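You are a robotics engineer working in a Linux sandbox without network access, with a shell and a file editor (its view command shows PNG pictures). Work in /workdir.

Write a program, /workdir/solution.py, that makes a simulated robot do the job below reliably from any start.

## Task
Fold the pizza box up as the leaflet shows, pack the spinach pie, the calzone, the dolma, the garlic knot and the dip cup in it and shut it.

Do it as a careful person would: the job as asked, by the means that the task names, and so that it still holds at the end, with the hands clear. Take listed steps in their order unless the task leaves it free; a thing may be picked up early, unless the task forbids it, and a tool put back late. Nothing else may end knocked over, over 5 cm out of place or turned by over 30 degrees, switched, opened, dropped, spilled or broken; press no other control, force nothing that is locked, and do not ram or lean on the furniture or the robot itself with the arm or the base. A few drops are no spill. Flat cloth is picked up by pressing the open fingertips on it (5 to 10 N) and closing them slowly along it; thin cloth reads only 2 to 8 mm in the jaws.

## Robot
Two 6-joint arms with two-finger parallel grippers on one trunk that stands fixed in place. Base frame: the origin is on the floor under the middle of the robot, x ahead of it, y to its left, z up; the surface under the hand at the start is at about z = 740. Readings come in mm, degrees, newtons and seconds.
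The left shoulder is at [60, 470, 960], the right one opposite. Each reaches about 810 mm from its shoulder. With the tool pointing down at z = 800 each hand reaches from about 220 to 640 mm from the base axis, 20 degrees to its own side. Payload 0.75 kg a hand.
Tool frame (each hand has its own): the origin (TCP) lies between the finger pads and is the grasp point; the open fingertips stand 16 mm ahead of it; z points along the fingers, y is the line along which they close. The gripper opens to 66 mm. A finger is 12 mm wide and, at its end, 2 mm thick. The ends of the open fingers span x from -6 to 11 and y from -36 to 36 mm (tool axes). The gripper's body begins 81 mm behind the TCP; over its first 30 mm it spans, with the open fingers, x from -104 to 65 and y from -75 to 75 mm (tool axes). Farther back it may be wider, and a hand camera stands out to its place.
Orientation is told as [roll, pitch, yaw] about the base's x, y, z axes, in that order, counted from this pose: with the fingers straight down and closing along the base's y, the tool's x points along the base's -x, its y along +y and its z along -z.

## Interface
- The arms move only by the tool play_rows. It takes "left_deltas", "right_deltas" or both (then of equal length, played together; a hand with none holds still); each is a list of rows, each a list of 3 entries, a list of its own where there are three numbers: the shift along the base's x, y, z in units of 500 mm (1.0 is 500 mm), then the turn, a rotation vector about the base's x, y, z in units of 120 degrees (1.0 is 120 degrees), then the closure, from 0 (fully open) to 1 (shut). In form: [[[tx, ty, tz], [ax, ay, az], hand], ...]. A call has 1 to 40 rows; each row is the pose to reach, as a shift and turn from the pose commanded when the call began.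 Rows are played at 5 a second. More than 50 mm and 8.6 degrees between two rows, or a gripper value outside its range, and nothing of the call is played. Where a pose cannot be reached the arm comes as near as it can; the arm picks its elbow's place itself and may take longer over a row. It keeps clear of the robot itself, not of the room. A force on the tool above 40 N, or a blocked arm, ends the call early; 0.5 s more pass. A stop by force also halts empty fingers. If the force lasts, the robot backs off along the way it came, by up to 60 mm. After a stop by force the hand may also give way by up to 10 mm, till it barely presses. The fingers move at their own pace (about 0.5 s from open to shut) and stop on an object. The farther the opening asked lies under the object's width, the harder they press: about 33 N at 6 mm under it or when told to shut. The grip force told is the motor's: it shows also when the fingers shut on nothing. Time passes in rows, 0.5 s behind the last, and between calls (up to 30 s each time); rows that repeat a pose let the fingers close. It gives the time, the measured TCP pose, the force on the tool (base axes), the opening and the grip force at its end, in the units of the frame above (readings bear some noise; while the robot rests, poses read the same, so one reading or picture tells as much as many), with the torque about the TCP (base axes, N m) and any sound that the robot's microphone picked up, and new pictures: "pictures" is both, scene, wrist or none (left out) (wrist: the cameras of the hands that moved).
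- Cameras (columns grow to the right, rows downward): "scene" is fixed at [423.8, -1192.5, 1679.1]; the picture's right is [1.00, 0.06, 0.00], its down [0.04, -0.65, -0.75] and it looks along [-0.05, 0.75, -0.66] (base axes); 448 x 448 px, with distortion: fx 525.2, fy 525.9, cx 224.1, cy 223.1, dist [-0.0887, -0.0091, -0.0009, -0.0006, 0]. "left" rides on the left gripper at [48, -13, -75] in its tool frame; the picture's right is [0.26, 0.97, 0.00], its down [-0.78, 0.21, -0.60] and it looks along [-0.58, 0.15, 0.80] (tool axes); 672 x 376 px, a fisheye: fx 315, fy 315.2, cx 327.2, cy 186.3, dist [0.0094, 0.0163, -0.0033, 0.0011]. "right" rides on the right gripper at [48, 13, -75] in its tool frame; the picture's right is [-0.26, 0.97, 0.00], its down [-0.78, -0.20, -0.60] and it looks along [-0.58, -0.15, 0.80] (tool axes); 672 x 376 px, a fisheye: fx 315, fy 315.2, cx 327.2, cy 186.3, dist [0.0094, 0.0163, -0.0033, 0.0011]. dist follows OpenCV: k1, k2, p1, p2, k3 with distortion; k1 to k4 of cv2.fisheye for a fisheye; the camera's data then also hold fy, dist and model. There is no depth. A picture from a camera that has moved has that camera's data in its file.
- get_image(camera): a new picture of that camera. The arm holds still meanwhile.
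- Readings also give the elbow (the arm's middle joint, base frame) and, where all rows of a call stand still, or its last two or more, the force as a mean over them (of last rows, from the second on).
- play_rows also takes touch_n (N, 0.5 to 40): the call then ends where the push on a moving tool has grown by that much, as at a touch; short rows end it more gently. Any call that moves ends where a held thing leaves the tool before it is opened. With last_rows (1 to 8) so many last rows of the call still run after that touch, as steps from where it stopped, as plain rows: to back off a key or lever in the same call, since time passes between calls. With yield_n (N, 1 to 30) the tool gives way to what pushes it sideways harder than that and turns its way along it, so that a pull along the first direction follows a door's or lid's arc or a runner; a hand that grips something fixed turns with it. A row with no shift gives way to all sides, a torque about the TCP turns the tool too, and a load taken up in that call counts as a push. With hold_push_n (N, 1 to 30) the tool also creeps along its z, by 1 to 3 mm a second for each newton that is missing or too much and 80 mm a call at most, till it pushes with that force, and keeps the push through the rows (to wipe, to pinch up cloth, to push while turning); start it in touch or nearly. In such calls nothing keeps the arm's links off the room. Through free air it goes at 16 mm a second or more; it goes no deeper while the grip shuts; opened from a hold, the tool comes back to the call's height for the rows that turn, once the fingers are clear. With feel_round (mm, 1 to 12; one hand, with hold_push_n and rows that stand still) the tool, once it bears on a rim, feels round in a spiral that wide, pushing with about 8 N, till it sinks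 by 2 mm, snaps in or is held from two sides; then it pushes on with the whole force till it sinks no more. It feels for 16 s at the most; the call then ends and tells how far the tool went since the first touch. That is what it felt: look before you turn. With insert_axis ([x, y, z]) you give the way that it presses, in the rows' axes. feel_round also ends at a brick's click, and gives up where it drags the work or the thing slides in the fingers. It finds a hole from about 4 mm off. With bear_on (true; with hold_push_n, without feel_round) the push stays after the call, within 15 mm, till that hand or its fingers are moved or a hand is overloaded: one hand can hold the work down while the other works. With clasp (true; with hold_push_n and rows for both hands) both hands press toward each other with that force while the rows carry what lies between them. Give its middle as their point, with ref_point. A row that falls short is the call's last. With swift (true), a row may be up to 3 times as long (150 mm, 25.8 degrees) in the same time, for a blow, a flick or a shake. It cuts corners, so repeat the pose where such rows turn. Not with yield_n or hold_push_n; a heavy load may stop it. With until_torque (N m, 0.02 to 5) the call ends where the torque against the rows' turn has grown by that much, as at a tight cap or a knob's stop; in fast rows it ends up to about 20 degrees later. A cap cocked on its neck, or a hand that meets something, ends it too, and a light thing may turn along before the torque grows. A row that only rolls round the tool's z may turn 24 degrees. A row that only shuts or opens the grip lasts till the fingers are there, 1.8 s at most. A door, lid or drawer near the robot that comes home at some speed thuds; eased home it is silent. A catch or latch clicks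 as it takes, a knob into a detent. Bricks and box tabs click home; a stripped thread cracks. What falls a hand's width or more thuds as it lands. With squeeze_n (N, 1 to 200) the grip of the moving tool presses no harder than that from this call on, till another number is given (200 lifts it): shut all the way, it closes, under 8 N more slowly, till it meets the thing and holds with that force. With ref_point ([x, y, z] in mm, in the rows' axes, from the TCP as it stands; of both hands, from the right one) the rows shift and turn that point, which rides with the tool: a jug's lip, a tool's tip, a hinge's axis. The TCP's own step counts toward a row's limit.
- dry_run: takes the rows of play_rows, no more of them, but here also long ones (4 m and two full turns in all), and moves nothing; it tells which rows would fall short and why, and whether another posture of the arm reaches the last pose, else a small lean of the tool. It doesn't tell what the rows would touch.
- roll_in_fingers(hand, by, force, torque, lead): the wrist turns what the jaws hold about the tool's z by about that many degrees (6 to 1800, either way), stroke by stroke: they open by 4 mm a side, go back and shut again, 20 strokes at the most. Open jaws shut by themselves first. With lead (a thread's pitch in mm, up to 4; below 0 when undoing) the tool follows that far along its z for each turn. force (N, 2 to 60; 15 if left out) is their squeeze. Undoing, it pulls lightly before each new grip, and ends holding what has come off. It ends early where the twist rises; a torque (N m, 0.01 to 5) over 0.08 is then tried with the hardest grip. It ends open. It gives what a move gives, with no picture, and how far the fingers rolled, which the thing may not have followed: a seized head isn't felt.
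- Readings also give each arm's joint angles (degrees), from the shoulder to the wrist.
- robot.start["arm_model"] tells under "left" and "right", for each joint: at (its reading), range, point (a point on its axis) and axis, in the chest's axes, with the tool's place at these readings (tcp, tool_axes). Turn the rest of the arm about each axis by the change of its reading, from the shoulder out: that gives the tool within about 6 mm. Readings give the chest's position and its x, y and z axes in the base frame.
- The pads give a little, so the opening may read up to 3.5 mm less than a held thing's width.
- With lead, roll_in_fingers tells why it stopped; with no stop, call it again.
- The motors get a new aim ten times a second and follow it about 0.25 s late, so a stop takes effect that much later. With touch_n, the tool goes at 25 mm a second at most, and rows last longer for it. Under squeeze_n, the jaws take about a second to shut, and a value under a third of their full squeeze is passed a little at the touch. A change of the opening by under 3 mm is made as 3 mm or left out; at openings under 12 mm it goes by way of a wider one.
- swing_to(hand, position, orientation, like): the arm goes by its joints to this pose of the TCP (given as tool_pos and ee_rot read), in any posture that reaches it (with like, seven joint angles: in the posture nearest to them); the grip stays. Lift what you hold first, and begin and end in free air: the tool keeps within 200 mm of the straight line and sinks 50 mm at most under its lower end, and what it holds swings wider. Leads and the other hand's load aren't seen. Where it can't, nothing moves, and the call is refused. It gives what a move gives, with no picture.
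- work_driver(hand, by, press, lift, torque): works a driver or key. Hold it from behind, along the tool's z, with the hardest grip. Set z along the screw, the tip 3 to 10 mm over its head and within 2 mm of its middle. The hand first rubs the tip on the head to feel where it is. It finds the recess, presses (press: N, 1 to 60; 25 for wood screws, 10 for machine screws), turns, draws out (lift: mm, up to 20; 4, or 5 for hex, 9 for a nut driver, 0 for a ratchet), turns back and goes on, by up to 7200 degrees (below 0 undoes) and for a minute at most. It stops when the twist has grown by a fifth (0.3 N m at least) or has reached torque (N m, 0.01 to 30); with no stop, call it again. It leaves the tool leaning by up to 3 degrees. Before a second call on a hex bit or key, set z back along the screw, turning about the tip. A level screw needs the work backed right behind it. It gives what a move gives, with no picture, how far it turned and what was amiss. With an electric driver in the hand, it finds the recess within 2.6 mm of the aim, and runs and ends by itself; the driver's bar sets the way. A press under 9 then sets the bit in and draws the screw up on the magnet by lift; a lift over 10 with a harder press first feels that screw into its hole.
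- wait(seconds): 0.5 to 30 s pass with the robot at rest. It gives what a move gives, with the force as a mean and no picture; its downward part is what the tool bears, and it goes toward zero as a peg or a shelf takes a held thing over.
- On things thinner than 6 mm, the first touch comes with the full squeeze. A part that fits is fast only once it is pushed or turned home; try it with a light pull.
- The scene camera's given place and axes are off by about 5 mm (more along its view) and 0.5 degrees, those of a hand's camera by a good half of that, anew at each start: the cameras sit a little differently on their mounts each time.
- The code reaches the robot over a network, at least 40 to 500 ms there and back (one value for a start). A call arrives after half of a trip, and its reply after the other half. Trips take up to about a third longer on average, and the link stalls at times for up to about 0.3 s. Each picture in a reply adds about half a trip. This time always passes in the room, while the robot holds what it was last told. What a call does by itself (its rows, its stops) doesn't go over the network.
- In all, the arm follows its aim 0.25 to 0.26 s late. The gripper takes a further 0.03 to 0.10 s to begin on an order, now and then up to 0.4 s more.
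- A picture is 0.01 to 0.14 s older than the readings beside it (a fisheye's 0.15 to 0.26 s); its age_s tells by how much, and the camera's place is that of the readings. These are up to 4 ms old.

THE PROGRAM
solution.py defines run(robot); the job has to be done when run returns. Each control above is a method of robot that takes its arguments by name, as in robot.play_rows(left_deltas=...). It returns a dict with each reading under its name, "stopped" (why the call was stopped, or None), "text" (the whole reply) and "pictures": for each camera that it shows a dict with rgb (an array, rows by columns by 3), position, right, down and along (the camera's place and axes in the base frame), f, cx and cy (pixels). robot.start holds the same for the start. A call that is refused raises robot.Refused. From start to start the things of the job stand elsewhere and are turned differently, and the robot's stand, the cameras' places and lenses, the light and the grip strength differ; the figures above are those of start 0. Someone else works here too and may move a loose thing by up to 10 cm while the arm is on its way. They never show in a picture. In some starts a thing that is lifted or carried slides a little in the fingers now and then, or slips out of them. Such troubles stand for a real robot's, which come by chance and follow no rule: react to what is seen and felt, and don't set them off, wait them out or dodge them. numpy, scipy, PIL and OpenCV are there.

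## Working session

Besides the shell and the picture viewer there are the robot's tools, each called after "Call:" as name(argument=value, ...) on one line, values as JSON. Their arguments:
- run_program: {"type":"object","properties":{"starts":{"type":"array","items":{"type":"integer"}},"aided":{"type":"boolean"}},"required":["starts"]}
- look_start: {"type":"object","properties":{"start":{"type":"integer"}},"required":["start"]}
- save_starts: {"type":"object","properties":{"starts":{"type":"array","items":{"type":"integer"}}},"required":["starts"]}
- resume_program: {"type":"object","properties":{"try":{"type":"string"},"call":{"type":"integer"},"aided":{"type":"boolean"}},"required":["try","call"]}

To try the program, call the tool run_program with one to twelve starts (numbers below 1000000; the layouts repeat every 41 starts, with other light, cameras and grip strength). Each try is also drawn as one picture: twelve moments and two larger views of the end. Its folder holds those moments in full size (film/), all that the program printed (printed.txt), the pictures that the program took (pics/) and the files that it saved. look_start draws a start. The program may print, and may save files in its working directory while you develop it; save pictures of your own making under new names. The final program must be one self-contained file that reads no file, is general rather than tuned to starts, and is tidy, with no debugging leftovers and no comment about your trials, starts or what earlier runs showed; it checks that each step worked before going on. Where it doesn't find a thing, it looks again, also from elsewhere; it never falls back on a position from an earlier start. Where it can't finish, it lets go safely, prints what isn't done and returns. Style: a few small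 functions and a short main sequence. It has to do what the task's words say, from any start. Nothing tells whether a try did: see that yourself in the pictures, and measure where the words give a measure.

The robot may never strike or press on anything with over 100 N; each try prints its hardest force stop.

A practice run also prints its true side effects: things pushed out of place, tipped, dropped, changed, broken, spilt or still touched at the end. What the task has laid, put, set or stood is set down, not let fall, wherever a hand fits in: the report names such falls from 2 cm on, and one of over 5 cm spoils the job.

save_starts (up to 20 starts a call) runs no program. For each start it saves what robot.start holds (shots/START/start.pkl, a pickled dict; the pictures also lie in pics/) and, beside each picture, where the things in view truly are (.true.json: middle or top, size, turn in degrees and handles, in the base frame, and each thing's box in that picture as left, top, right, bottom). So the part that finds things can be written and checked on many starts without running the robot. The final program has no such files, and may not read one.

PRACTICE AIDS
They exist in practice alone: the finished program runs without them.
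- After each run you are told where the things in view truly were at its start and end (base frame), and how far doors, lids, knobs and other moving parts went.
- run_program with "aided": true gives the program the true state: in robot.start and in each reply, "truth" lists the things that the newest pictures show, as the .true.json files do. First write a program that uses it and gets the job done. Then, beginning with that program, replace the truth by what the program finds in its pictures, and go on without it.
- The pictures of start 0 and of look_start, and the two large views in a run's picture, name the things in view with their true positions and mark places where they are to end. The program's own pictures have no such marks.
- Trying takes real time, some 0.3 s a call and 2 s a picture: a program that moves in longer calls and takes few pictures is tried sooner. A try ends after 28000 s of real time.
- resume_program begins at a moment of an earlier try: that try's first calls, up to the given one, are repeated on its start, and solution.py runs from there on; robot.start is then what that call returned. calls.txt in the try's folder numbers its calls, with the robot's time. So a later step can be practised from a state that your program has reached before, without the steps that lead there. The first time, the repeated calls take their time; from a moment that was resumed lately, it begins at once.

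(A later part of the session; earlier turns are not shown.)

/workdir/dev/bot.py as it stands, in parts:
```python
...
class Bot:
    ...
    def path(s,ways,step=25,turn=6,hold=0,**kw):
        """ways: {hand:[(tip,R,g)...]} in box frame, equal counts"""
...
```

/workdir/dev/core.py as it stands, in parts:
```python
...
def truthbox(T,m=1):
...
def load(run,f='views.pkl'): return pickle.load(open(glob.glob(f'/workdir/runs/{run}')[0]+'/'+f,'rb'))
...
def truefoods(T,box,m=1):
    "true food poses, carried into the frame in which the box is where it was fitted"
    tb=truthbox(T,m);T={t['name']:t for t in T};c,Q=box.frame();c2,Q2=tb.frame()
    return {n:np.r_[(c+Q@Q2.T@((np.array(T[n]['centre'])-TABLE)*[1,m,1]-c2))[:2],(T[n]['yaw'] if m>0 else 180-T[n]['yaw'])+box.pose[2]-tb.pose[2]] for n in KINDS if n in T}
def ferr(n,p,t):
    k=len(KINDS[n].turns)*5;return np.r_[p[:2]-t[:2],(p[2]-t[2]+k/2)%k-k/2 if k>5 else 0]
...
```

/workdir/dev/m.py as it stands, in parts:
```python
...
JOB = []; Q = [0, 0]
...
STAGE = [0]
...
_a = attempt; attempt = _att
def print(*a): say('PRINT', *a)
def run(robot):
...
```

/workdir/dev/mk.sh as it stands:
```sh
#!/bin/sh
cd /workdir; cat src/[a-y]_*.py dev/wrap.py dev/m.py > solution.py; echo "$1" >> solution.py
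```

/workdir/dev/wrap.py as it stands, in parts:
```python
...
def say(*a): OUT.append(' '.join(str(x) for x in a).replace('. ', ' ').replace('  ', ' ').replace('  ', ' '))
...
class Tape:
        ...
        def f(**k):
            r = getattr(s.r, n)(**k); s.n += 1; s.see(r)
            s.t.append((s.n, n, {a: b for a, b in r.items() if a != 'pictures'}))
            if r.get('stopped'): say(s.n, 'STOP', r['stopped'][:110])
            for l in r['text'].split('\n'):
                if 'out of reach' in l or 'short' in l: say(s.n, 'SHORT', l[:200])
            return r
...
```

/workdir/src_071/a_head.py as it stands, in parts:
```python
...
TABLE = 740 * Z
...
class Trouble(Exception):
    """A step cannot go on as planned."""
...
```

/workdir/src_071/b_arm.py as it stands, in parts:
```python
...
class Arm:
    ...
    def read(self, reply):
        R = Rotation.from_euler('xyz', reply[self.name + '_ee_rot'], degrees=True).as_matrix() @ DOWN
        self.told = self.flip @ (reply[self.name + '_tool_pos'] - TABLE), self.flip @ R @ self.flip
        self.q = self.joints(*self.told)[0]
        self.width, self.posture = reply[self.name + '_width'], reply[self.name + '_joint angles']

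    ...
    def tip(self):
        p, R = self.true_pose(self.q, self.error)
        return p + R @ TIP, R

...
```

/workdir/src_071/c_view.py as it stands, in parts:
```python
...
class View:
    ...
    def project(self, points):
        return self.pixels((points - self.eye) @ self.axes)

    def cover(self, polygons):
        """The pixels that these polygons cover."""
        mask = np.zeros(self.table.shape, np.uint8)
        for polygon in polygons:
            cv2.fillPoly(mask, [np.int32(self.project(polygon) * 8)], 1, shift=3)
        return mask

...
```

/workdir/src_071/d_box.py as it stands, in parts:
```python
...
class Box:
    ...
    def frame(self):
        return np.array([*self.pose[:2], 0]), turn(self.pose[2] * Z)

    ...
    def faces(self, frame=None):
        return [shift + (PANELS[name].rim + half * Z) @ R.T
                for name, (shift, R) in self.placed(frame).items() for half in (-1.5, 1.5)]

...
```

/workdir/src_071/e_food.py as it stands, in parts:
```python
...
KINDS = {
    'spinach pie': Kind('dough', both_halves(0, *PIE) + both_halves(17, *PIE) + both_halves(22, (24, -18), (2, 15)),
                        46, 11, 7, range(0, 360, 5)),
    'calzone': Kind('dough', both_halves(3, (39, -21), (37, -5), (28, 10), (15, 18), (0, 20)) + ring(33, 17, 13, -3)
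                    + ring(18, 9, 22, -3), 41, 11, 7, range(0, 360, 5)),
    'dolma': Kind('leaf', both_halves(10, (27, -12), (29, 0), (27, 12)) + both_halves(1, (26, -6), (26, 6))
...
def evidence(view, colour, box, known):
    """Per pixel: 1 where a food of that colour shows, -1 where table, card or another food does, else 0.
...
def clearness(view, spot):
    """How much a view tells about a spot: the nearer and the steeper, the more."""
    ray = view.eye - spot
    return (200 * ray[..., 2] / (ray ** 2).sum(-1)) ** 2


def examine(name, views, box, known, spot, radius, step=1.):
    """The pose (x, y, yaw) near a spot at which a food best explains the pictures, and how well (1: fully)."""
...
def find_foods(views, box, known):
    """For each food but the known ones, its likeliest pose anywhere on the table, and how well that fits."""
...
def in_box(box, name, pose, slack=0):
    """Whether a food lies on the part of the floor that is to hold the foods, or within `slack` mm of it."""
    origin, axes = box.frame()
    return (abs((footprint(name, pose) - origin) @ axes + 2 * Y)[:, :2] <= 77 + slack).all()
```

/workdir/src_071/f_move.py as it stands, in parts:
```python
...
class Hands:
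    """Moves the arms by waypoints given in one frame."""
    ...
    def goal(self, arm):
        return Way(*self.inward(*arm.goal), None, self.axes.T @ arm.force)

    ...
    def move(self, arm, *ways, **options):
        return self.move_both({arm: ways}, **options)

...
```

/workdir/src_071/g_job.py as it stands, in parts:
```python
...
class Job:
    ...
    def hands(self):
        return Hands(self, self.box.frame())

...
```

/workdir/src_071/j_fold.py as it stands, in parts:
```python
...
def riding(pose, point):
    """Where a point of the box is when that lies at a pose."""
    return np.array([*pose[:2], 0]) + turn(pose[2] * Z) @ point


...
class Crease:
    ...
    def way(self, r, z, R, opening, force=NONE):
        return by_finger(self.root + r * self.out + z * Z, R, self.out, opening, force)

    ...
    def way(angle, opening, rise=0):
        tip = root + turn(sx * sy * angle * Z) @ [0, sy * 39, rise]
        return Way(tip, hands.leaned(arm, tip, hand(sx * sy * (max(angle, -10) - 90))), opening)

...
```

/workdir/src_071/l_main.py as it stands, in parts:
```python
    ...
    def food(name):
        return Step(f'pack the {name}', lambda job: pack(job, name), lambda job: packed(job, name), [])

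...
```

```bash
cd /workdir; awk '$1>=98 && $1<=107 || $1>=138 && $1<=156' runs/074_start31/log.txt | cut -c1-120; echo; for d in runs/07[14]*; do n=$(grep "== fold the near side" $d/out.txt | head -1 | cut -d' ' -f1); echo ${d:5} $(grep " fit " $d/out.txt | awk -v n=$n '$1==n' | cut -d' ' -f5-12) '|' $(awk -v n=$n '$1>n && $1<n+40 && $2=="F"' $d/log.txt | grep -m1 -A1 'F\[14' | cut -d' ' -f1,3-8 | tr '\n' ' '); done
```

```text
99 K [ 25 -30 20.] e[-2.4 2.2 0.1] F[0 0 0.] w66.0 
100 K [ 25 -30 4.] e[-1.1 0.4 0.9] F[ 0 0 -20.] w66.0 
102 F [-118 5 24.] e[ 0.8 -0.8 0.3] F[0 0 0.] w57.6 
103 F [-118 5 12.] e[ 1 -0.4 0.9] F[0 0 0.] w57.6 
103 K [ 25 -30 4.] e[-1 0.3 0.8] F[ 0 0 -20.] w66.0 
104 F [-118 5 4.] e[-0.6 2.8 -2.6] F[ 0 0 -7.] w57.6 
104 K [ 25 -30 4.] e[-0.9 0.3 0.8] F[ 0 0 -20.] w66.0 
105 F [-112 5 4.] e[ 1.9 6 -2.2] F[14 -0 -4.] w60.0 
105 K [ 25 -30 4.] e[-1.5 0.3 0.6] F[ -8 -0 -20.] w64.8 
106 F [-106 11 21.] e[30.3 10.8 6.9] F[15 -0 1.] w57.6 
106 K [ 25 -30 4.] e[-1.3 0.6 0.8] F[ -8 0 -20.] w64.4 
107 F [-119 11 28.] e[ 0.8 -1.5 0.1] F[0 0 0.] w57.6 
107 K [ 25 -30 4.] e[-0.6 0.5 0.9] F[ 0 0 -20.] w66.0 
138 K [ 0 -330 170.] e[ 0.2 0.5 -0.7] F[0 0 0.] w66.0 
140 K [ 25 -30 80.] e[-2.3 -0.5 -6.1] F[0 0 0.] w66.0 
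142 K [ 25 -30 20.] e[-1.4 1.2 -0.6] F[0 0 0.] w66.0 
143 K [ 25 -30 4.] e[-1.3 0.7 0.1] F[ 0 0 -20.] w66.0 
145 F [-118 5 24.] e[0 1.1 0.8] F[0 0 0.] w58.0 
146 F [-118 5 12.] e[ 0.4 1.1 -0.1] F[0 0 0.] w58.0 
146 K [ 25 -30 4.] e[-1.3 0.7 0.2] F[ 0 0 -20.] w66.0 
147 F [-118 5 4.] e[-2 3.1 -2.6] F[ 0 0 -7.] w58.0 
147 K [ 25 -30 4.] e[-1.2 0.8 0.2] F[ 0 0 -20.] w66.0 
148 F [-112 5 4.] e[ 2 5.8 -2.1] F[14 0 -4.] w60.2 
148 K [ 25 -30 4.] e[-1.2 0.5 0.1] F[ -8 0 -20.] w66.0 
149 F [-106 11 21.] e[-0.2 1.3 -1.8] F[15 0 1.] w60.8 
149 K [ 25 -30 4.] e[-0.8 0.9 0 ] F[ -8 0 -20.] w66.0 
150 F [-100 11 32.] e[-1.3 1.7 -2.4] F[14 -0 -3.] w60.6 
150 K [ 25 -30 4.] e[-0.8 0.9 0 ] F[ -8 -0 -20.] w66.0 
151 F [-119 11 29.] e[0.5 0.3 1.2] F[0 0 0.] w58.0 
151 K [ 25 -30 4.] e[-0.8 1.1 0.3] F[ 0 0 -20.] w66.0 
152 F [-115 35 25.] e[-0.1 -0.8 1 ] F[0 0 0.] w61.0 
153 F [-115 35 13.] e[ 0.2 -0 0.4] F[0 0 0.] w61.0 
153 K [ 25 -30 4.] e[-0.8 1.1 0.3] F[ 0 0 -20.] w66.0 
154 F [-115 35 5.] e[-0.9 3.1 0.1] F[ 0 0 -7.] w61.0 
154 K [ 25 -30 4.] e[-0.7 1 0.4] F[ 0 0 -20.] w66.0 
155 F [-108 35 5.] e[4 5.2 0.4] F[14 0 -2.] w61.2 
155 K [ 25 -30 4.] e[-0.7 0.9 0.3] F[ -8 0 -20.] w65.6 
156 F [-47 40 20.] e[ 0.2 -0.2 2.6] F[ 7 -0 -13.] w20.8 
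156 K [ 25 -30 4.] e[-0.2 1.2 0.2] F[ -4 0 -20.] w65.6 

071_start20 [401 139 0.] [-2.3 2.2 -0.2] | 140 [-112 5 4.] e[ 2.2 5.1 141 [-106 10 22.] e[30.3 11 7.1]
071_start21 [401 134 -1.] [3.9 3 0 ] | 169 [-112 5 4.] e[ 2.4 4.5 170 [-106 10 22.] e[-1 -0.3 -3
071_start23 [402 136 1.] [-4.2 -0.4 0.6] | 120 [-112 5 4.] e[ 1.7 5.6 121 [-106 11 22.] e[0.6 1 0.8]
071_start24 [400 133 2.] [ 8.1 -2.5 -0.1] | 126 [-112 5 4.] e[ 0.8 3.8 127 [-107 9 21.] e[-0.3 -0.1 0
071_start26 [404 139 0.] [ 3.6 -3.1 -0.5] | 140 [-112 5 4.] e[ 1.1 2.5 141 [-107 8 22.] e[-0.9 0 -2.1]
071_start27 [403 133 0.] [ 1.6 -0.9 0.2] | 165 [-112 5 4.] e[ 2.9 5.9 166 [-105 11 22.] e[-0.3 -0 -0.7]
071_start28 [405 134 1.] [-3.9 1.3 -0.3] | 121 [-112 5 4.] e[ 2.3 4.5 122 [-106 9 22.] e[ 1.5 1.7
071_start29 [401 135 0.] [-1 -6 -0.4] | 136 [-112 5 4.] e[ 1 4.4 137 [-107 9 21.] e[30.7 11.8 6.4]
071_start30 [407 137 -1.] [-2.5 3.5 0.2] | 150 [-112 5 4.] e[ 1.6 5 151 [-106 10 21.] e[-0.6 -0.1 -1.1]
071_start6 [403 137 1.] [0.2 5.1 0.4] | 138 [-112 5 4.] e[ 2.1 4 139 [-106 9 23.] e[-0.1 0.9 -1.1]
074_start31 [407 137 -0.] [-3.2 0.2 0.1] | 105 [-112 5 4.] e[ 1.9 6 106 [-106 11 21.] e[30.3 10.8 6.9]
074_start32 [400 139 2.] [ 0.9 3.9 -0.3] | 120 [-112 5 4.] e[ 1.9 3.8 121 [-106 9 22.] e[ 0.3 1.3
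074_start33 [399 134 -1.] [ 1 -1 -0.6] | 107 [-112 5 4.] e[ 2.8 6 108 [-105 11 21.] e[-0.7 -0 -0.1]
074_start34 [405 131 -0.] [-6.3 1.3 -0.2] | 105 [-112 5 4.] e[ 1.2 3.7 106 [-107 9 23.] e[0.4 0.6 0.1]
074_start35 [398 138 1.] [ 1.4 -1.5 -0.2] | 120 [-112 5 4.] e[ 1.2 2.7 121 [-107 8 23.] e[-0.3 0.4 -0.3]
074_start36 [398 134 -4.] [ 1 1.5 -0.3] | 180 [-112 5 4.] e[ 2.4 3.6 181 [-106 9 23.] e[ 0.4 0.9
074_start37 [429 105 1.] [0.9 1.2 0.1] | 136 [-112 5 4.] e[ 2.1 4.7 137 [-106 10 22.] e[-0.5 0.5 -1.7]
074_start38 [402 137 1.] [ 0.5 -0.2 -0.4] | 134 [-112 5 4.] e[ 0.5 3.4 135 [-108 8 23.] e[-1 0.2 -2.1]
074_start39 [404 134 2.] [-1.8 7.4 0.1] | 134 [-112 5 4.] e[2 2.2 1.1] 135 [-106 7 24.] e[ 0.2 1.2
```

```bash
cd /workdir; grep -n "DROP" -r dev/*.py | head; ls dev; grep "==" runs/071_start27/out.txt | tail -8
```

```text
a.sh
blank.pkl
bot.py
cal.pkl
core.py
dry.py
dry2.py
e1.py
ed.py
edge.py
fin.py
fit0.py
fit1.py
fl.py
geo.py
gf.py
gm.py
gr.py
kin.py
lf.py
lg.sh
lib0.py
m.py
m41.py
m56.py
maps.py
maps0.png
maps1.png
mk.sh
mock.py
mock2.py
mont.py
o.sh
poses.pkl
scenes0.png
scenes1.png
scenes2.png
scenes3.png
sh1.py
sl.py
sl2.py
sm.sh
st.py
st2.py
steps.py
steps56.py
t1.py
t10.py
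t11.py
t12.py
t13.py
t14.py
t15.py
t16.py
t2.py
t20.py
t21.py
t22.py
t3.py
t4.py
t5.py
t6.py
t7.py
t8.py
t9.py
tr.py
u1.py
u2.py
u3.py
u4.py
u5.py
u6.py
v.png
v2.png
w1.py
w2.py
w3.py
w4.py
w5.py
w6.py
w7.py
wrap.py
x1.py
x2.py
369 == fold the near wing up
406 == pack the dolma
438 == pack the dip cup
455 == pack the garlic knot
472 == pack the spinach pie
489 == pack the calzone
516 == pack the calzone
533 == shut the lid
```

```bash
cd /workdir; python3 - <<'EOF'
s=open('dev/m.py').read()
s=s.replace("def print(*a): say('PRINT', *a)","""DROPS = {}; NOW = [None]
_c = carry
def carry(job, name, plan):
    NOW[0] = name if STAGE[0] == 5 else None
    return _c(job, name, plan)
_tr = Hands.travel
def _travel(hands, arm, way, height=85, **k):
    if k.get('carrying') and DROPS.get(NOW[0]):
        x, y = DROPS[NOW[0]].pop(0); job = JOB[-1]
        _tr(hands, arm, way._replace(tip=np.r_[riding(job.box.pose, [x, y, 0])[:2], way.tip[2]]), height, **k)
        hands.move(arm, hands.goal(arm)._replace(opening=arm.width + 7), hold=2)
        hands.move(arm, hands.goal(arm)._replace(opening=0), hold=6)
        t = job.robot; T = t.fresh.get(NOW[0]); say(t.n, 'DROPPED', NOW[0], T and ((np.array(T['centre']) * [1, job.mirror, 1] - TABLE - job.box.frame()[0]).round(), T['tilt'], T['yaw']))
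        raise Trouble('test drop')
    return _tr(hands, arm, way, height, **k)
Hands.travel = _travel
def print(*a): say('PRINT', *a)""")
open('dev/m.py','w').write(s)
EOF
sh dev/mk.sh "RESUME=('071_start27',406);DROPS={'dolma':[(0,-230),(10,-120)],'dip cup':[(-20,93)],'garlic knot':[(9,-38)],'spinach pie':[(42,37)],'calzone':[(-35,38)]}"
```

```text
(no output)
```

Call:
resume_program(try="071_start27", call=406, aided=true)

```text
start 27: the program ran to its end; ended at 2085 s after 183 calls; force stops 0; side effects: dip cup was let fall 4 cm into its place; picture: runs/075_start27/film.png
truly, at the start (base frame, mm): pizza box middle [314.0, 44.0, 741.0], turned -155.0 degrees; spinach pie middle [267.0, 295.0, 751.0], turned 10.0 degrees; pizza box inside top [315.0, 42.0, 743.0], turned -155.0 degrees; calzone middle [512.0, 81.0, 751.0], turned 38.0 degrees; dolma middle [256.0, -292.0, 750.0], turned 8.0 degrees; garlic knot middle [412.0, -382.0, 751.0], turned -8.0 degrees; dip cup middle [487.0, 334.0, 752.0], turned -73.0 degrees; pizza box right back ear middle [261.0, -115.0, 741.0], turned to 0.0 degrees (shut 90.0, open 0.0); pizza box right lid wing middle [321.0, -219.0, 741.0], turned to 0.0 degrees (shut 90.0, open 0.0); pizza box back wall middle [366.0, -66.0, 741.0], turned to -0.0 degrees (shut 90.0, open 0.0); pizza box lid middle [415.0, -171.0, 741.0], turned to 0.0 degrees (shut 90.0, open 0.0); pizza box right side middle [209.0, -6.0, 741.0], turned to 0.0 degrees (shut 90.0, open 0.0); pizza box left lid wing middle [513.0, -129.0, 741.0], turned to 0.0 degrees (shut 90.0, open 0.0); pizza box left back ear middle [471.0, -16.0, 741.0], turned to 0.0 degrees (shut 90.0, open 0.0); pizza box lid flap middle [463.0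, -272.0, 741.0], turned to 0.0 degrees (shut 90.0, open 0.0); pizza box front wall middle [263.0, 154.0, 741.0], turned to -0.0 degrees (shut 90.0, open 0.0)
truly, at the end (base frame, mm): pizza box middle [403.0, 36.0, 741.0], turned 180.0 degrees; spinach pie middle [324.0, 467.0, 751.0], turned -1.0 degrees; pizza box inside top [403.0, 35.0, 743.0], turned 180.0 degrees; calzone middle [494.0, 467.0, 751.0], turned 0.0 degrees; dolma middle [444.0, -6.0, 753.0], turned 90.0 degrees; garlic knot middle [412.0, -382.0, 751.0], turned -8.0 degrees; dip cup middle [381.0, 111.0, 769.0], turned -18.0 degrees; pizza box lid flap middle [402.0, -299.0, 760.0], turned to 69.3 degrees (shut 90.0, open 0.0); pizza box right lid wing middle [317.0, -204.0, 761.0], turned to 95.8 degrees (shut 90.0, open 0.0); pizza box lid middle [402.0, -201.0, 741.0], turned to -0.0 degrees (shut 90.0, open 0.0); pizza box left lid wing middle [486.0, -204.0, 761.0], turned to 98.5 degrees (shut 90.0, open 0.0); pizza box wall top middle [403.0, 130.0, 791.0], turned to 89.8 degrees (shut 90.0, open 0.0); pizza box front wall middle [403.0, 133.0, 766.0], turned to 89.4 degrees (shut 90.0, open 0.0); pizza box inner wall middle [403.0, 126.0, 766.0], turned to 89.3 degrees (shut 90.0, open 0.0); pizza box back wall middle [403.0, -85.0, 741.0], turned to 0.0 degrees (shut 90.0, open 0.0); pizza box right back ear middle [339.0, -55.0, 766.0], turned to 93.8 degrees (shut 90.0, open 0.0)
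truly, parts that move: pizza box right back ear turns from 90 (shut) to 0 (open) degrees: 0 at the start, -64.7 to 158.4 on the way, 93.8 at the end; pizza box right lid wing turns from 90 (shut) to 0 (open) degrees: 0 at the start, 0 to 160 on the way, 95.8 at the end; pizza box back wall turns from 90 (shut) to 0 (open) degrees: -0 at the start, -4.1 to 0.2 on the way, 0 at the end; pizza box lid turns from 90 (shut) to 0 (open) degrees: 0 at the start, -0.2 to 3.4 on the way, -0 at the end; pizza box right side turns from 90 (shut) to 0 (open) degrees: 0 at the start, 0 to 156.5 on the way, 89.9 at the end; pizza box left lid wing turns from 90 (shut) to 0 (open) degrees: 0 at the start, 0 to 164.6 on the way, 98.5 at the end; pizza box left back ear turns from 90 (shut) to 0 (open) degrees: 0 at the start, -75.6 to 157.1 on the way, 93.3 at the end; pizza box lid flap turns from 90 (shut) to 0 (open) degrees: 0 at the start, 0 to 122.5 on the way, 69.3 at the end
```

```bash
cd /workdir; cat runs/075_start27/out.txt | cut -c1-150; ls runs/075_start27/pics | tail -5
```

```text
edge 176.0
406 == pack the dolma
421 fit 699 0.000 [404 34 -0.] [ 1.2 -2 0.1]
423 see dolma [ 340 -385 0.] 0.83 d=6 [ 2 -1.] 
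424 see dolma [ 342 -385 0.] 0.86 d=1 [ 4 -1.] 
430 DROPPED dolma (array([ -3., -231., 13.]), 0, -91.0)
431 CARRYFAIL dolma r cost 11 [448 -5 270.] w 31.9
444 seek ('dolm', 402, -197, 90)
447 fit 693 0.000 [404 35 -0.] [ 1.2 -1.8 0.3]
447 == pack the dolma
449 see dolma [ 402 -196 90.] 0.83 d=2 [2 2.] 
450 see dolma [ 403 -194 90.] 0.84 d=1 [2 2.] 
456 DROPPED dolma (array([ 4., -118., 14.]), 0, 180.0)
457 CARRYFAIL dolma r cost 35 [ 336 -384 0.] w 31.9
470 seek ('dolm', 409, -82, 0)
472 see dolma [412 -84 0.] 0.86 d=4 [ 4 -2.] 
473 see dolma [413 -85 0.] 0.86 d=2 [ 5 -2.] 
483 carry dolma r cost 41 [ 336 -384 0.] w 31.9
484 see dolma [ 335 -384 0.] 0.89 d=1 [ 3 -1.] 
486 see dolma [ 335 -384 0.] 0.89 d=0 [ 3 -1.] 
487 see dolma [ 335 -384 0.] 0.89 d=0 [ 3 -1.] 
497 carry dolma r cost 11 [448 -4 270.] w 31.9
498 see dolma [445 -7 90.] 0.88 d=4 [ 1 -1.] 
501 fit 694 0.000 [404 35 0.] [ 1.4 -1.8 0.2]
501 == pack the dip cup
503 see dip c [405 450 0.] 0.89 d=1 [ 2 -2.] 
504 see dip c [404 450 0.] 0.92 d=1 [ 1 -2.] 
510 DROPPED dip cup (array([-23., 76., 29.]), 85, -18.0)
511 CARRYFAIL dip c l cost 0 [357 2 0.] w 62.3
PRINT pack the dip cup: not to be seen: dip cup
538 fit 686 0.000 [404 35 0.] [ 1.6 -1.6 0.3]
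565 fit 686 0.000 [404 35 0.] [ 1.5 -1.6 0.3]
GAVE UP not to be seen: dip cup
MF 8 0.0 0.0 0.0 0.0
589 calls 442 s real
649_right.png
650_right.json
650_right.png
651_scene.json
651_scene.png
```

```bash
cd /workdir; sh dev/mk.sh "RESUME=('071_start27',406);DROPS={'dolma':[(50,-38)],'dip cup':[(-47,-32)],'garlic knot':[(9,-38)],'spinach pie':[(42,37)],'calzone':[(-35,38)]}"
```

```text
(no output)
```

Call:
resume_program(try="071_start27", call=406, aided=true)

```text
start 27: the program ran to its end; ended at 1786 s after 103 calls; force stops 0; side effects: dolma was let fall 4 cm into its place; picture: runs/076_start27/film.png
truly, at the start (base frame, mm): pizza box middle [314.0, 44.0, 741.0], turned -155.0 degrees; spinach pie middle [267.0, 295.0, 751.0], turned 10.0 degrees; pizza box inside top [315.0, 42.0, 743.0], turned -155.0 degrees; calzone middle [512.0, 81.0, 751.0], turned 38.0 degrees; dolma middle [256.0, -292.0, 750.0], turned 8.0 degrees; garlic knot middle [412.0, -382.0, 751.0], turned -8.0 degrees; dip cup middle [487.0, 334.0, 752.0], turned -73.0 degrees; pizza box right back ear middle [261.0, -115.0, 741.0], turned to 0.0 degrees (shut 90.0, open 0.0); pizza box right lid wing middle [321.0, -219.0, 741.0], turned to 0.0 degrees (shut 90.0, open 0.0); pizza box back wall middle [366.0, -66.0, 741.0], turned to -0.0 degrees (shut 90.0, open 0.0); pizza box lid middle [415.0, -171.0, 741.0], turned to 0.0 degrees (shut 90.0, open 0.0); pizza box right side middle [209.0, -6.0, 741.0], turned to 0.0 degrees (shut 90.0, open 0.0); pizza box left lid wing middle [513.0, -129.0, 741.0], turned to 0.0 degrees (shut 90.0, open 0.0); pizza box left back ear middle [471.0, -16.0, 741.0], turned to 0.0 degrees (shut 90.0, open 0.0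); pizza box lid flap middle [463.0, -272.0, 741.0], turned to 0.0 degrees (shut 90.0, open 0.0); pizza box front wall middle [263.0, 154.0, 741.0], turned to -0.0 degrees (shut 90.0, open 0.0)
truly, at the end (base frame, mm): pizza box middle [403.0, 38.0, 741.0], turned 180.0 degrees; spinach pie middle [324.0, 467.0, 751.0], turned -1.0 degrees; pizza box inside top [403.0, 37.0, 743.0], turned 180.0 degrees; calzone middle [494.0, 467.0, 751.0], turned 0.0 degrees; dolma middle [448.0, -4.0, 753.0], turned -90.0 degrees; garlic knot middle [412.0, -382.0, 751.0], turned -8.0 degrees; dip cup middle [403.0, 451.0, 752.0], turned -74.0 degrees; pizza box lid flap middle [402.0, -297.0, 760.0], turned to 69.3 degrees (shut 90.0, open 0.0); pizza box right lid wing middle [317.0, -202.0, 761.0], turned to 95.9 degrees (shut 90.0, open 0.0); pizza box lid middle [402.0, -199.0, 742.0], turned to -0.0 degrees (shut 90.0, open 0.0); pizza box left lid wing middle [486.0, -202.0, 761.0], turned to 98.5 degrees (shut 90.0, open 0.0); pizza box wall top middle [403.0, 132.0, 791.0], turned to 89.8 degrees (shut 90.0, open 0.0); pizza box front wall middle [403.0, 135.0, 766.0], turned to 89.4 degrees (shut 90.0, open 0.0); pizza box inner wall middle [403.0, 128.0, 766.0], turned to 89.3 degrees (shut 90.0, open 0.0); pizza box back wall middle [402.0, -83.0, 742.0], turned to 0.0 degrees (shut 90.0, open 0.0); pizza box right back ear middle [338.0, -53.0, 766.0], turned to 93.8 degrees (shut 90.0, open 0.0)
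truly, parts that move: pizza box right back ear turns from 90 (shut) to 0 (open) degrees: 0 at the start, 0 to 93.9 on the way, 93.8 at the end; pizza box right lid wing turns from 90 (shut) to 0 (open) degrees: 0 at the start, 0 to 95.9 on the way, 95.9 at the end; pizza box back wall turns from 90 (shut) to 0 (open) degrees: -0 at the start, -0 to -0 on the way, 0 at the end; pizza box lid turns from 90 (shut) to 0 (open) degrees: 0 at the start, 0 to 0.1 on the way, -0 at the end; pizza box right side turns from 90 (shut) to 0 (open) degrees: 0 at the start, 0 to 89.9 on the way, 89.9 at the end; pizza box left lid wing turns from 90 (shut) to 0 (open) degrees: 0 at the start, 0 to 98.6 on the way, 98.5 at the end; pizza box left back ear turns from 90 (shut) to 0 (open) degrees: 0 at the start, 0 to 93.5 on the way, 93.3 at the end; pizza box lid flap turns from 90 (shut) to 0 (open) degrees: 0 at the start, 0 to 69.4 on the way, 69.3 at the end
```

```bash
cd /workdir; cat runs/076_start27/out.txt | cut -c1-150
```

```text
edge 176.0
406 == pack the dolma
421 fit 690 0.000 [404 36 -0.] [ 1.1 -2 0.3]
423 see dolma [ 340 -385 0.] 0.85 d=6 [ 2 -1.] 
424 see dolma [ 342 -385 0.] 0.87 d=1 [ 4 -1.] 
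430 DROPPED dolma (array([ 44., -40., 13.]), 0, -90.0)
431 CARRYFAIL dolma r cost 11 [448 -3 270.] w 31.9
PRINT pack the dolma: not to be seen: dolma
458 fit 687 0.000 [404 37 -0.] [ 1.1 -1.3 0.3]
485 fit 687 0.000 [404 37 -0.] [ 1.3 -1.7 0.2]
GAVE UP not to be seen: dolma
MF 4 0.0 0.0 0.0 0.0
509 calls 269 s real
```

```bash
cd /workdir; ls runs/076_start27/*.pkl; cat dev/core.py; cat > dev/y1.py <<'EOF'
import sys; sys.path.insert(0,'/workdir/dev')
from core import *
import pickle
job,views,truth=pickle.load(open(sys.argv[1],'rb')); name=sys.argv[2]
c=np.array(truth[name]['centre'])*[1,job.mirror,1]-TABLE
print(c,truth[name]['yaw'],truth[name]['tilt'],len(views))
known={n:p for n,p in job.foods.items() if n!=name and in_box(job.box,n,p,15)}
print(examine(name,views,job.box,known,c,10,2.)); print(find_foods(views,job.box,known))
tiles=[]
for v in views:
    u=v.project(c[None])[0]
    ev=evidence(v,KINDS[name].colour,job.box,known)
    if 0<u[0]<ev.shape[1] and 0<u[1]<ev.shape[0]:
        a=cv2.getRectSubPix(v.picture['rgb'],(100,100),tuple(map(float,u))); e=cv2.getRectSubPix(np.uint8(ev*127+128),(100,100),tuple(map(float,u)))
        tiles.append(cv2.resize(np.vstack([a,np.dstack([e]*3)]),None,fx=1.5,fy=1.5)); print(round(float(clearness(v,c)),2),round(float(examine(name,[v],job.box,known,c,10,2.)[1]),2),end=' | ')
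cv2.imwrite('/workdir/dev/v.png',np.hstack(tiles[:10])[...,::-1])
EOF
python3 dev/y1.py $(ls runs/076_start27/seek*.pkl | head -1) dolma
```

```text
runs/076_start27/fit421.pkl
runs/076_start27/fit458.pkl
runs/076_start27/fit485.pkl
runs/076_start27/food423.pkl
runs/076_start27/food424.pkl
runs/076_start27/seek444.pkl
runs/076_start27/seek455.pkl
runs/076_start27/seek471.pkl
runs/076_start27/seek482.pkl
runs/076_start27/seek498.pkl
runs/076_start27/seek509.pkl
runs/076_start27/stage406.pkl
runs/076_start27/tape.pkl
import glob,pickle,sys,time,json
exec(''.join(open(f).read() for f in sorted(glob.glob('/workdir/src/[a-y]_*.py'))))
np.set_printoptions(suppress=True,precision=2,linewidth=200)
def truthbox(T,m=1):
    T={t['name']:t for t in T};A=[];B=[]
    if 'pizza box' in T: A.append(0j);B.append(complex(*T['pizza box']['centre'][:2]))
    for k,v in{'front wall':96.6j,'back wall':-96.7j,'left side':91.5,'right side':-91.5}.items():
        if 'pizza box '+k in T: A.append(v);B.append(complex(*T['pizza box '+k]['pivot'][:2]))
    if len(A)<2: return None
    A=np.array(A);B=np.array(B);z=((B-B.mean())*np.conj(A-A.mean())).sum();z/=abs(z);c=B.mean()-z*A.mean()
    yaw=np.degrees(np.angle(z))
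    b=Box(c.real,m*c.imag,yaw if m>0 else (180-yaw+180)%360-180)
    for n in CREASES:
        k=n.replace('far','left' if m>0 else 'right').replace('near','right' if m>0 else 'left').replace('wing','lid wing').replace('flap','lid flap')
        b.angle[n]=T.get('pizza box '+k,{}).get('now',np.nan)
    return b
def draw(view,box,reach=4,sc=1):
    im=cv2.resize(view.picture['rgb'],None,fx=sc,fy=sc,interpolation=cv2.INTER_CUBIC)
    rims=box.rims();i,o,g=match_outline(view,rims,box.faces(),reach);uv=view.project(rims[0])
    P=lambda p:tuple(int(x) for x in np.round((p+.5)*sc-.5))
    for p in uv: cv2.circle(im,P(p),0,(0,0,255),-1)
    for p,e in zip(uv[i],o): cv2.circle(im,P(p),1,(255,255,0) if abs(e)<1.2 else (255,0,0),-1)
    return im
def show(ims,cols,name='/workdir/dev/v.png'):
    h=max(i.shape[0] for i in ims);w=max(i.shape[1] for i in ims);W=np.zeros((h*-(-len(ims)//cols),w*cols,3),'u1')
    for k,i in enumerate(ims): W[k//cols*h:,k%cols*w:][:i.shape[0],:i.shape[1]]=i
    cv2.imwrite(name,W[...,::-1])
_tb=truthbox;exec(open("/workdir/dev/wrap.py").read());_f=Job.fit_box
def abbr(n): return "".join(w[0] for w in n.split())
def load(run,f='views.pkl'): return pickle.load(open(glob.glob(f'/workdir/runs/{run}')[0]+'/'+f,'rb'))
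STARTS=[0,2,6,7,12,16,19,22,25,34,36,38]
def truefoods(T,box,m=1):
    "true food poses, carried into the frame in which the box is where it was fitted"
    tb=truthbox(T,m);T={t['name']:t for t in T};c,Q=box.frame();c2,Q2=tb.frame()
    return {n:np.r_[(c+Q@Q2.T@((np.array(T[n]['centre'])-TABLE)*[1,m,1]-c2))[:2],(T[n]['yaw'] if m>0 else 180-T[n]['yaw'])+box.pose[2]-tb.pose[2]] for n in KINDS if n in T}
def ferr(n,p,t):
    k=len(KINDS[n].turns)*5;return np.r_[p[:2]-t[:2],(p[2]-t[2]+k/2)%k-k/2 if k>5 else 0]
_f=Job.fit_box
def abbr(n): return "".join(w[0] for w in n.split())
[448.  -4.  13.] -90.0 0 11
(array([452.,  -2.,  95.]), np.float64(0.39268613765029164))
{'spinach pie': (array([326., 466.,   0.]), np.float64(0.8981348392232378)), 'calzone': (array([498., 466.,   0.]), np.float64(0.8761150789331897)), 'garlic knot': (array([ 414., -382.,    0.]), np.float64(0.862273370957431)), 'dip cup': (array([404., 449.,   0.]), np.float64(0.8998752986807372)), 'dolma': (array([ 185., -222.,   95.]), np.float64(0.39507097048075046))}
0.2 0.0 | 0.17 0.65 | 0.08 0.66 | 0.21 0.02 | 0.17 0.45 | 0.08 0.51 | 0.05 0.0 | 0.0 0.49 | 
```

View /workdir/dev/v.png

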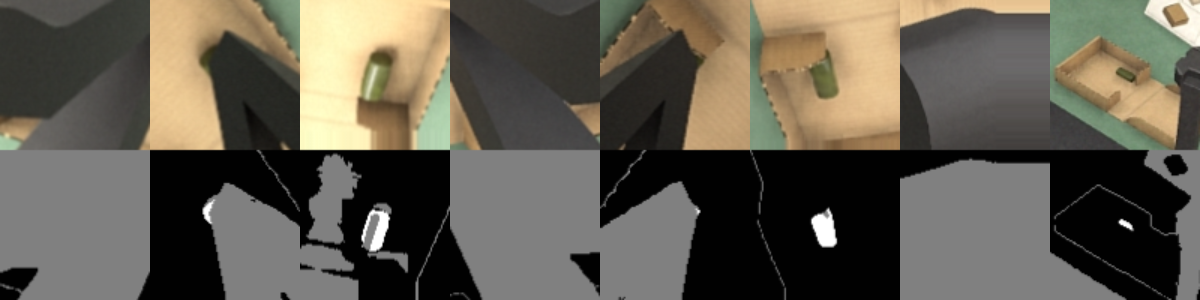

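```bash
cd /workdir; cp -r src src_074; cat dev/ed.py; cat > dev/y2.py <<'EOF'
import sys; sys.path.insert(0,'/workdir/dev')
import core; from core import *
import pickle
from multiprocessing import Pool
old=core.evidence
def mk(z,both):
    def ev(view,colour,box,known):
        v=old(view,colour,box,known)
        h=view.cover([np.maximum(f,[-np.inf,-np.inf,z]) for f in box.faces() if f[:,2].max()>27])>0
        return np.where(h&(both|(v<0)),0,v)
    return ev
VAR=[old,mk(15,True),mk(25,True),mk(15,False)]
def one(f):
    job,name,views,spot,truth=pickle.load(open(f,'rb'))
    if name not in truth or not in_box(job.box,name,spot,15): return None
    tb=truthbox(truth.values(),job.mirror)
    if tb is None: return None
    t=truefoods(truth.values(),job.box,job.mirror)[name]
    others={n:p for n,p in job.foods.items() if n!=name}; r=[]
    for ev in VAR:
        core.evidence=ev; p,s=core.examine(name,views,job.box,others,spot,20); r.append(np.r_[s,np.linalg.norm(ferr(name,p,t)[:2]),abs(ferr(name,p,t)[2])])
    return name,np.array(r)
if __name__=='__main__':
    R=[r for r in Pool(4).map(one,glob.glob('/workdir/runs/07[14]*/food[45]*.pkl')) if r]
    for n in KINDS:
        A=np.array([r for k,r in R if k==n]); print(n,len(A),'score min',A[:,:,0].min(0),'mean',A[:,:,0].mean(0),'err max',A[:,:,1].max(0),'mean',A[:,:,1].mean(0),'yaw',A[:,:,2].max(0))
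EOF
nproc; python3 dev/y2.py
```

```text
def sub(f,a,b,n=1):
    f='/workdir/'+(f if '/' in f else 'src/'+f+'.py');s=open(f).read();assert a in s,(f,a);open(f,'w').write(s.replace(a,b) if n==0 else s.replace(a,b,n))
2
spinach pie 19 score min [0.6 0.6 0.6 0.6] mean [0.8 0.8 0.8 0.8] err max [9.1 9.1 9.1 9.1] mean [3.6 3.6 3.6 3.6] yaw [1.2 1.2 1.2 1.2]
calzone 19 score min [0.7 0.7 0.7 0.7] mean [0.8 0.8 0.8 0.8] err max [6.9 6.9 6.9 6.9] mean [3. 3. 3. 3.] yaw [5.9 5.9 5.9 5.9]
dolma 16 score min [0.8 0.8 0.8 0.8] mean [0.9 0.9 0.9 0.9] err max [7. 7. 7. 7.] mean [2.3 2.3 2.3 2.3] yaw [4. 4. 4. 4.]
garlic knot 19 score min [0.7 0.7 0.7 0.7] mean [0.8 0.8 0.8 0.8] err max [8.6 8.6 8.6 8.6] mean [2.6 2.6 2.6 2.6] yaw [0. 0. 0. 0.]
dip cup 19 score min [0.8 0.8 0.8 0.8] mean [0.9 0.9 0.9 0.9] err max [7.9 7.9 7.9 7.9] mean [1.7 1.7 1.7 1.7] yaw [0. 0. 0. 0.]
```

```bash
cd /workdir; cat > dev/y3.py <<'EOF'
from y2 import *
np.set_printoptions(precision=2)
def one(f):
    job,views,truth=pickle.load(open(f,'rb')); out=[]
    if job.box.angle['front wall']<45: return out
    inside={n:p for n,p in job.foods.items() if in_box(job.box,n,p,15)}
    T=truefoods(truth.values(),job.box,job.mirror)
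    for name in [n for n in T if in_box(job.box,n,T[n],15)]:
        r=[]
        for ev in VAR:
            core.evidence=ev; F=core.find_foods(views,job.box,{n:p for n,p in inside.items() if n!=name})
            r.append('%.2f/%3.0f'%(F[name][1],np.linalg.norm(F[name][0][:2]-T[name][:2])) if name in F else '   -    ')
        out.append('%s %-12s %s'%(f[14:],name,'  '.join(r)))
    return out
if __name__=='__main__':
    for o in Pool(2).map(one,sum([glob.glob('/workdir/runs/'+g) for g in sys.argv[1:]],[])): print('\n'.join(o)) if o else 0
EOF
cd dev; time python3 y3.py '07[14]*/seek[45]*.pkl' '076*/seek4[45]*.pkl'
```

```text
074_start39/seek513.pkl spinach pie  0.79/  4  0.79/  4  0.79/  4  0.79/  4
074_start39/seek513.pkl dolma        0.52/  7  0.59/  3  0.59/  3  0.59/  3
074_start39/seek513.pkl garlic knot  0.66/  9  0.65/  9  0.66/  9  0.65/  9
074_start39/seek513.pkl dip cup      0.76/  4  0.81/  4  0.81/  4  0.81/  4
074_start33/seek429.pkl dolma        0.46/  7  0.64/  2  0.63/  3  0.64/  2
074_start33/seek429.pkl dip cup      0.84/  1  0.84/  1  0.84/  1  0.84/  1
071_start27/seek513.pkl spinach pie  0.80/  5  0.80/  5  0.80/  5  0.80/  5
071_start27/seek513.pkl dolma        0.46/335  0.59/  7  0.60/  5  0.59/  7
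071_start27/seek513.pkl garlic knot  0.64/  6  0.64/  6  0.64/  6  0.64/  6
071_start27/seek513.pkl dip cup      0.81/  1  0.84/  2  0.84/  2  0.84/  2
071_start6/seek478.pkl spinach pie  0.67/388  0.67/388  0.67/388  0.67/388
071_start6/seek478.pkl dolma        0.70/  4  0.78/  3  0.78/  3  0.78/  3
071_start6/seek478.pkl garlic knot  0.69/  6  0.70/  6  0.70/  6  0.70/  6
071_start6/seek478.pkl dip cup      0.81/  2  0.80/  2  0.80/  2  0.80/  2
071_start20/seek511.pkl spinach pie  0.77/  4  0.77/  4  0.78/  4  0.77/  4
071_start20/seek511.pkl dolma        0.64/  7  0.65/  5  0.68/  6  0.65/  5
071_start20/seek511.pkl garlic knot  0.62/290  0.62/290  0.62/290  0.62/290
071_start20/seek511.pkl dip cup      0.75/  3  0.76/  3  0.76/  3  0.76/  3
071_start26/seek488.pkl spinach pie  0.79/  5  0.79/  5  0.79/  5  0.79/  5
071_start26/seek488.pkl dolma        0.62/  7  0.69/  3  0.69/  3  0.69/  3
071_start26/seek488.pkl garlic knot  0.68/  7  0.63/  6  0.63/  6  0.63/  6
071_start26/seek488.pkl dip cup      0.79/  3  0.79/  3  0.79/  3  0.79/  3
071_start30/seek437.pkl dolma        0.51/  5  0.68/  6  0.60/  8  0.68/  6
076_start27/seek455.pkl dolma        0.39/341  0.58/  7  0.54/  4  0.58/  7
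076_start27/seek444.pkl dolma        0.40/341  0.58/  7  0.54/  5  0.58/  7
real	6m19.379s
user	11m52.883s
sys	0m1.645s
```

```bash
cd /workdir; python3 dev/y1.py runs/071_start6/seek478.pkl 'spinach pie'; cp dev/v.png dev/v2.png; echo; python3 dev/y1.py runs/071_start20/seek511.pkl 'garlic knot'; python3 -c "
import cv2,numpy as np
a,b=cv2.imread('dev/v2.png'),cv2.imread('dev/v.png'); w=max(a.shape[1],b.shape[1]); P=lambda x:np.pad(x,((0,0),(0,w-x.shape[1]),(0,0)))
cv2.imwrite('dev/v.png',np.vstack([P(a),P(b)]))"
```

```text
[433. -13.  14.] 0.0 0 11
(array([434.,  -4., 185.]), np.float64(0.668910121647394))
{'spinach pie': (array([ 154., -275.,   90.]), np.float64(0.6710869438854343)), 'calzone': (array([ 322., -534.,   90.]), np.float64(0.8846021842505363))}
0.21 0.0 | 0.16 0.81 | 0.07 0.83 | 0.05 0.38 | 0.23 0.17 | 0.18 0.81 | 0.08 0.77 | 0.06 0.45 | 0.01 0.81 | 
[397. -15.  14.] -1.0 0 11
(array([395.,  -8.,   0.]), np.float64(0.513032754613086))
{'calzone': (array([408., 448., 350.]), np.float64(0.8844438775984168)), 'garlic knot': (array([166.6, 164.9,   0. ]), np.float64(0.6224535357965368))}
0.21 0.37 | 0.15 0.76 | 0.07 0.58 | 0.25 0.37 | 0.18 0.54 | 0.09 0.54 | 0.06 0.39 | 0.01 0.69 | 
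```

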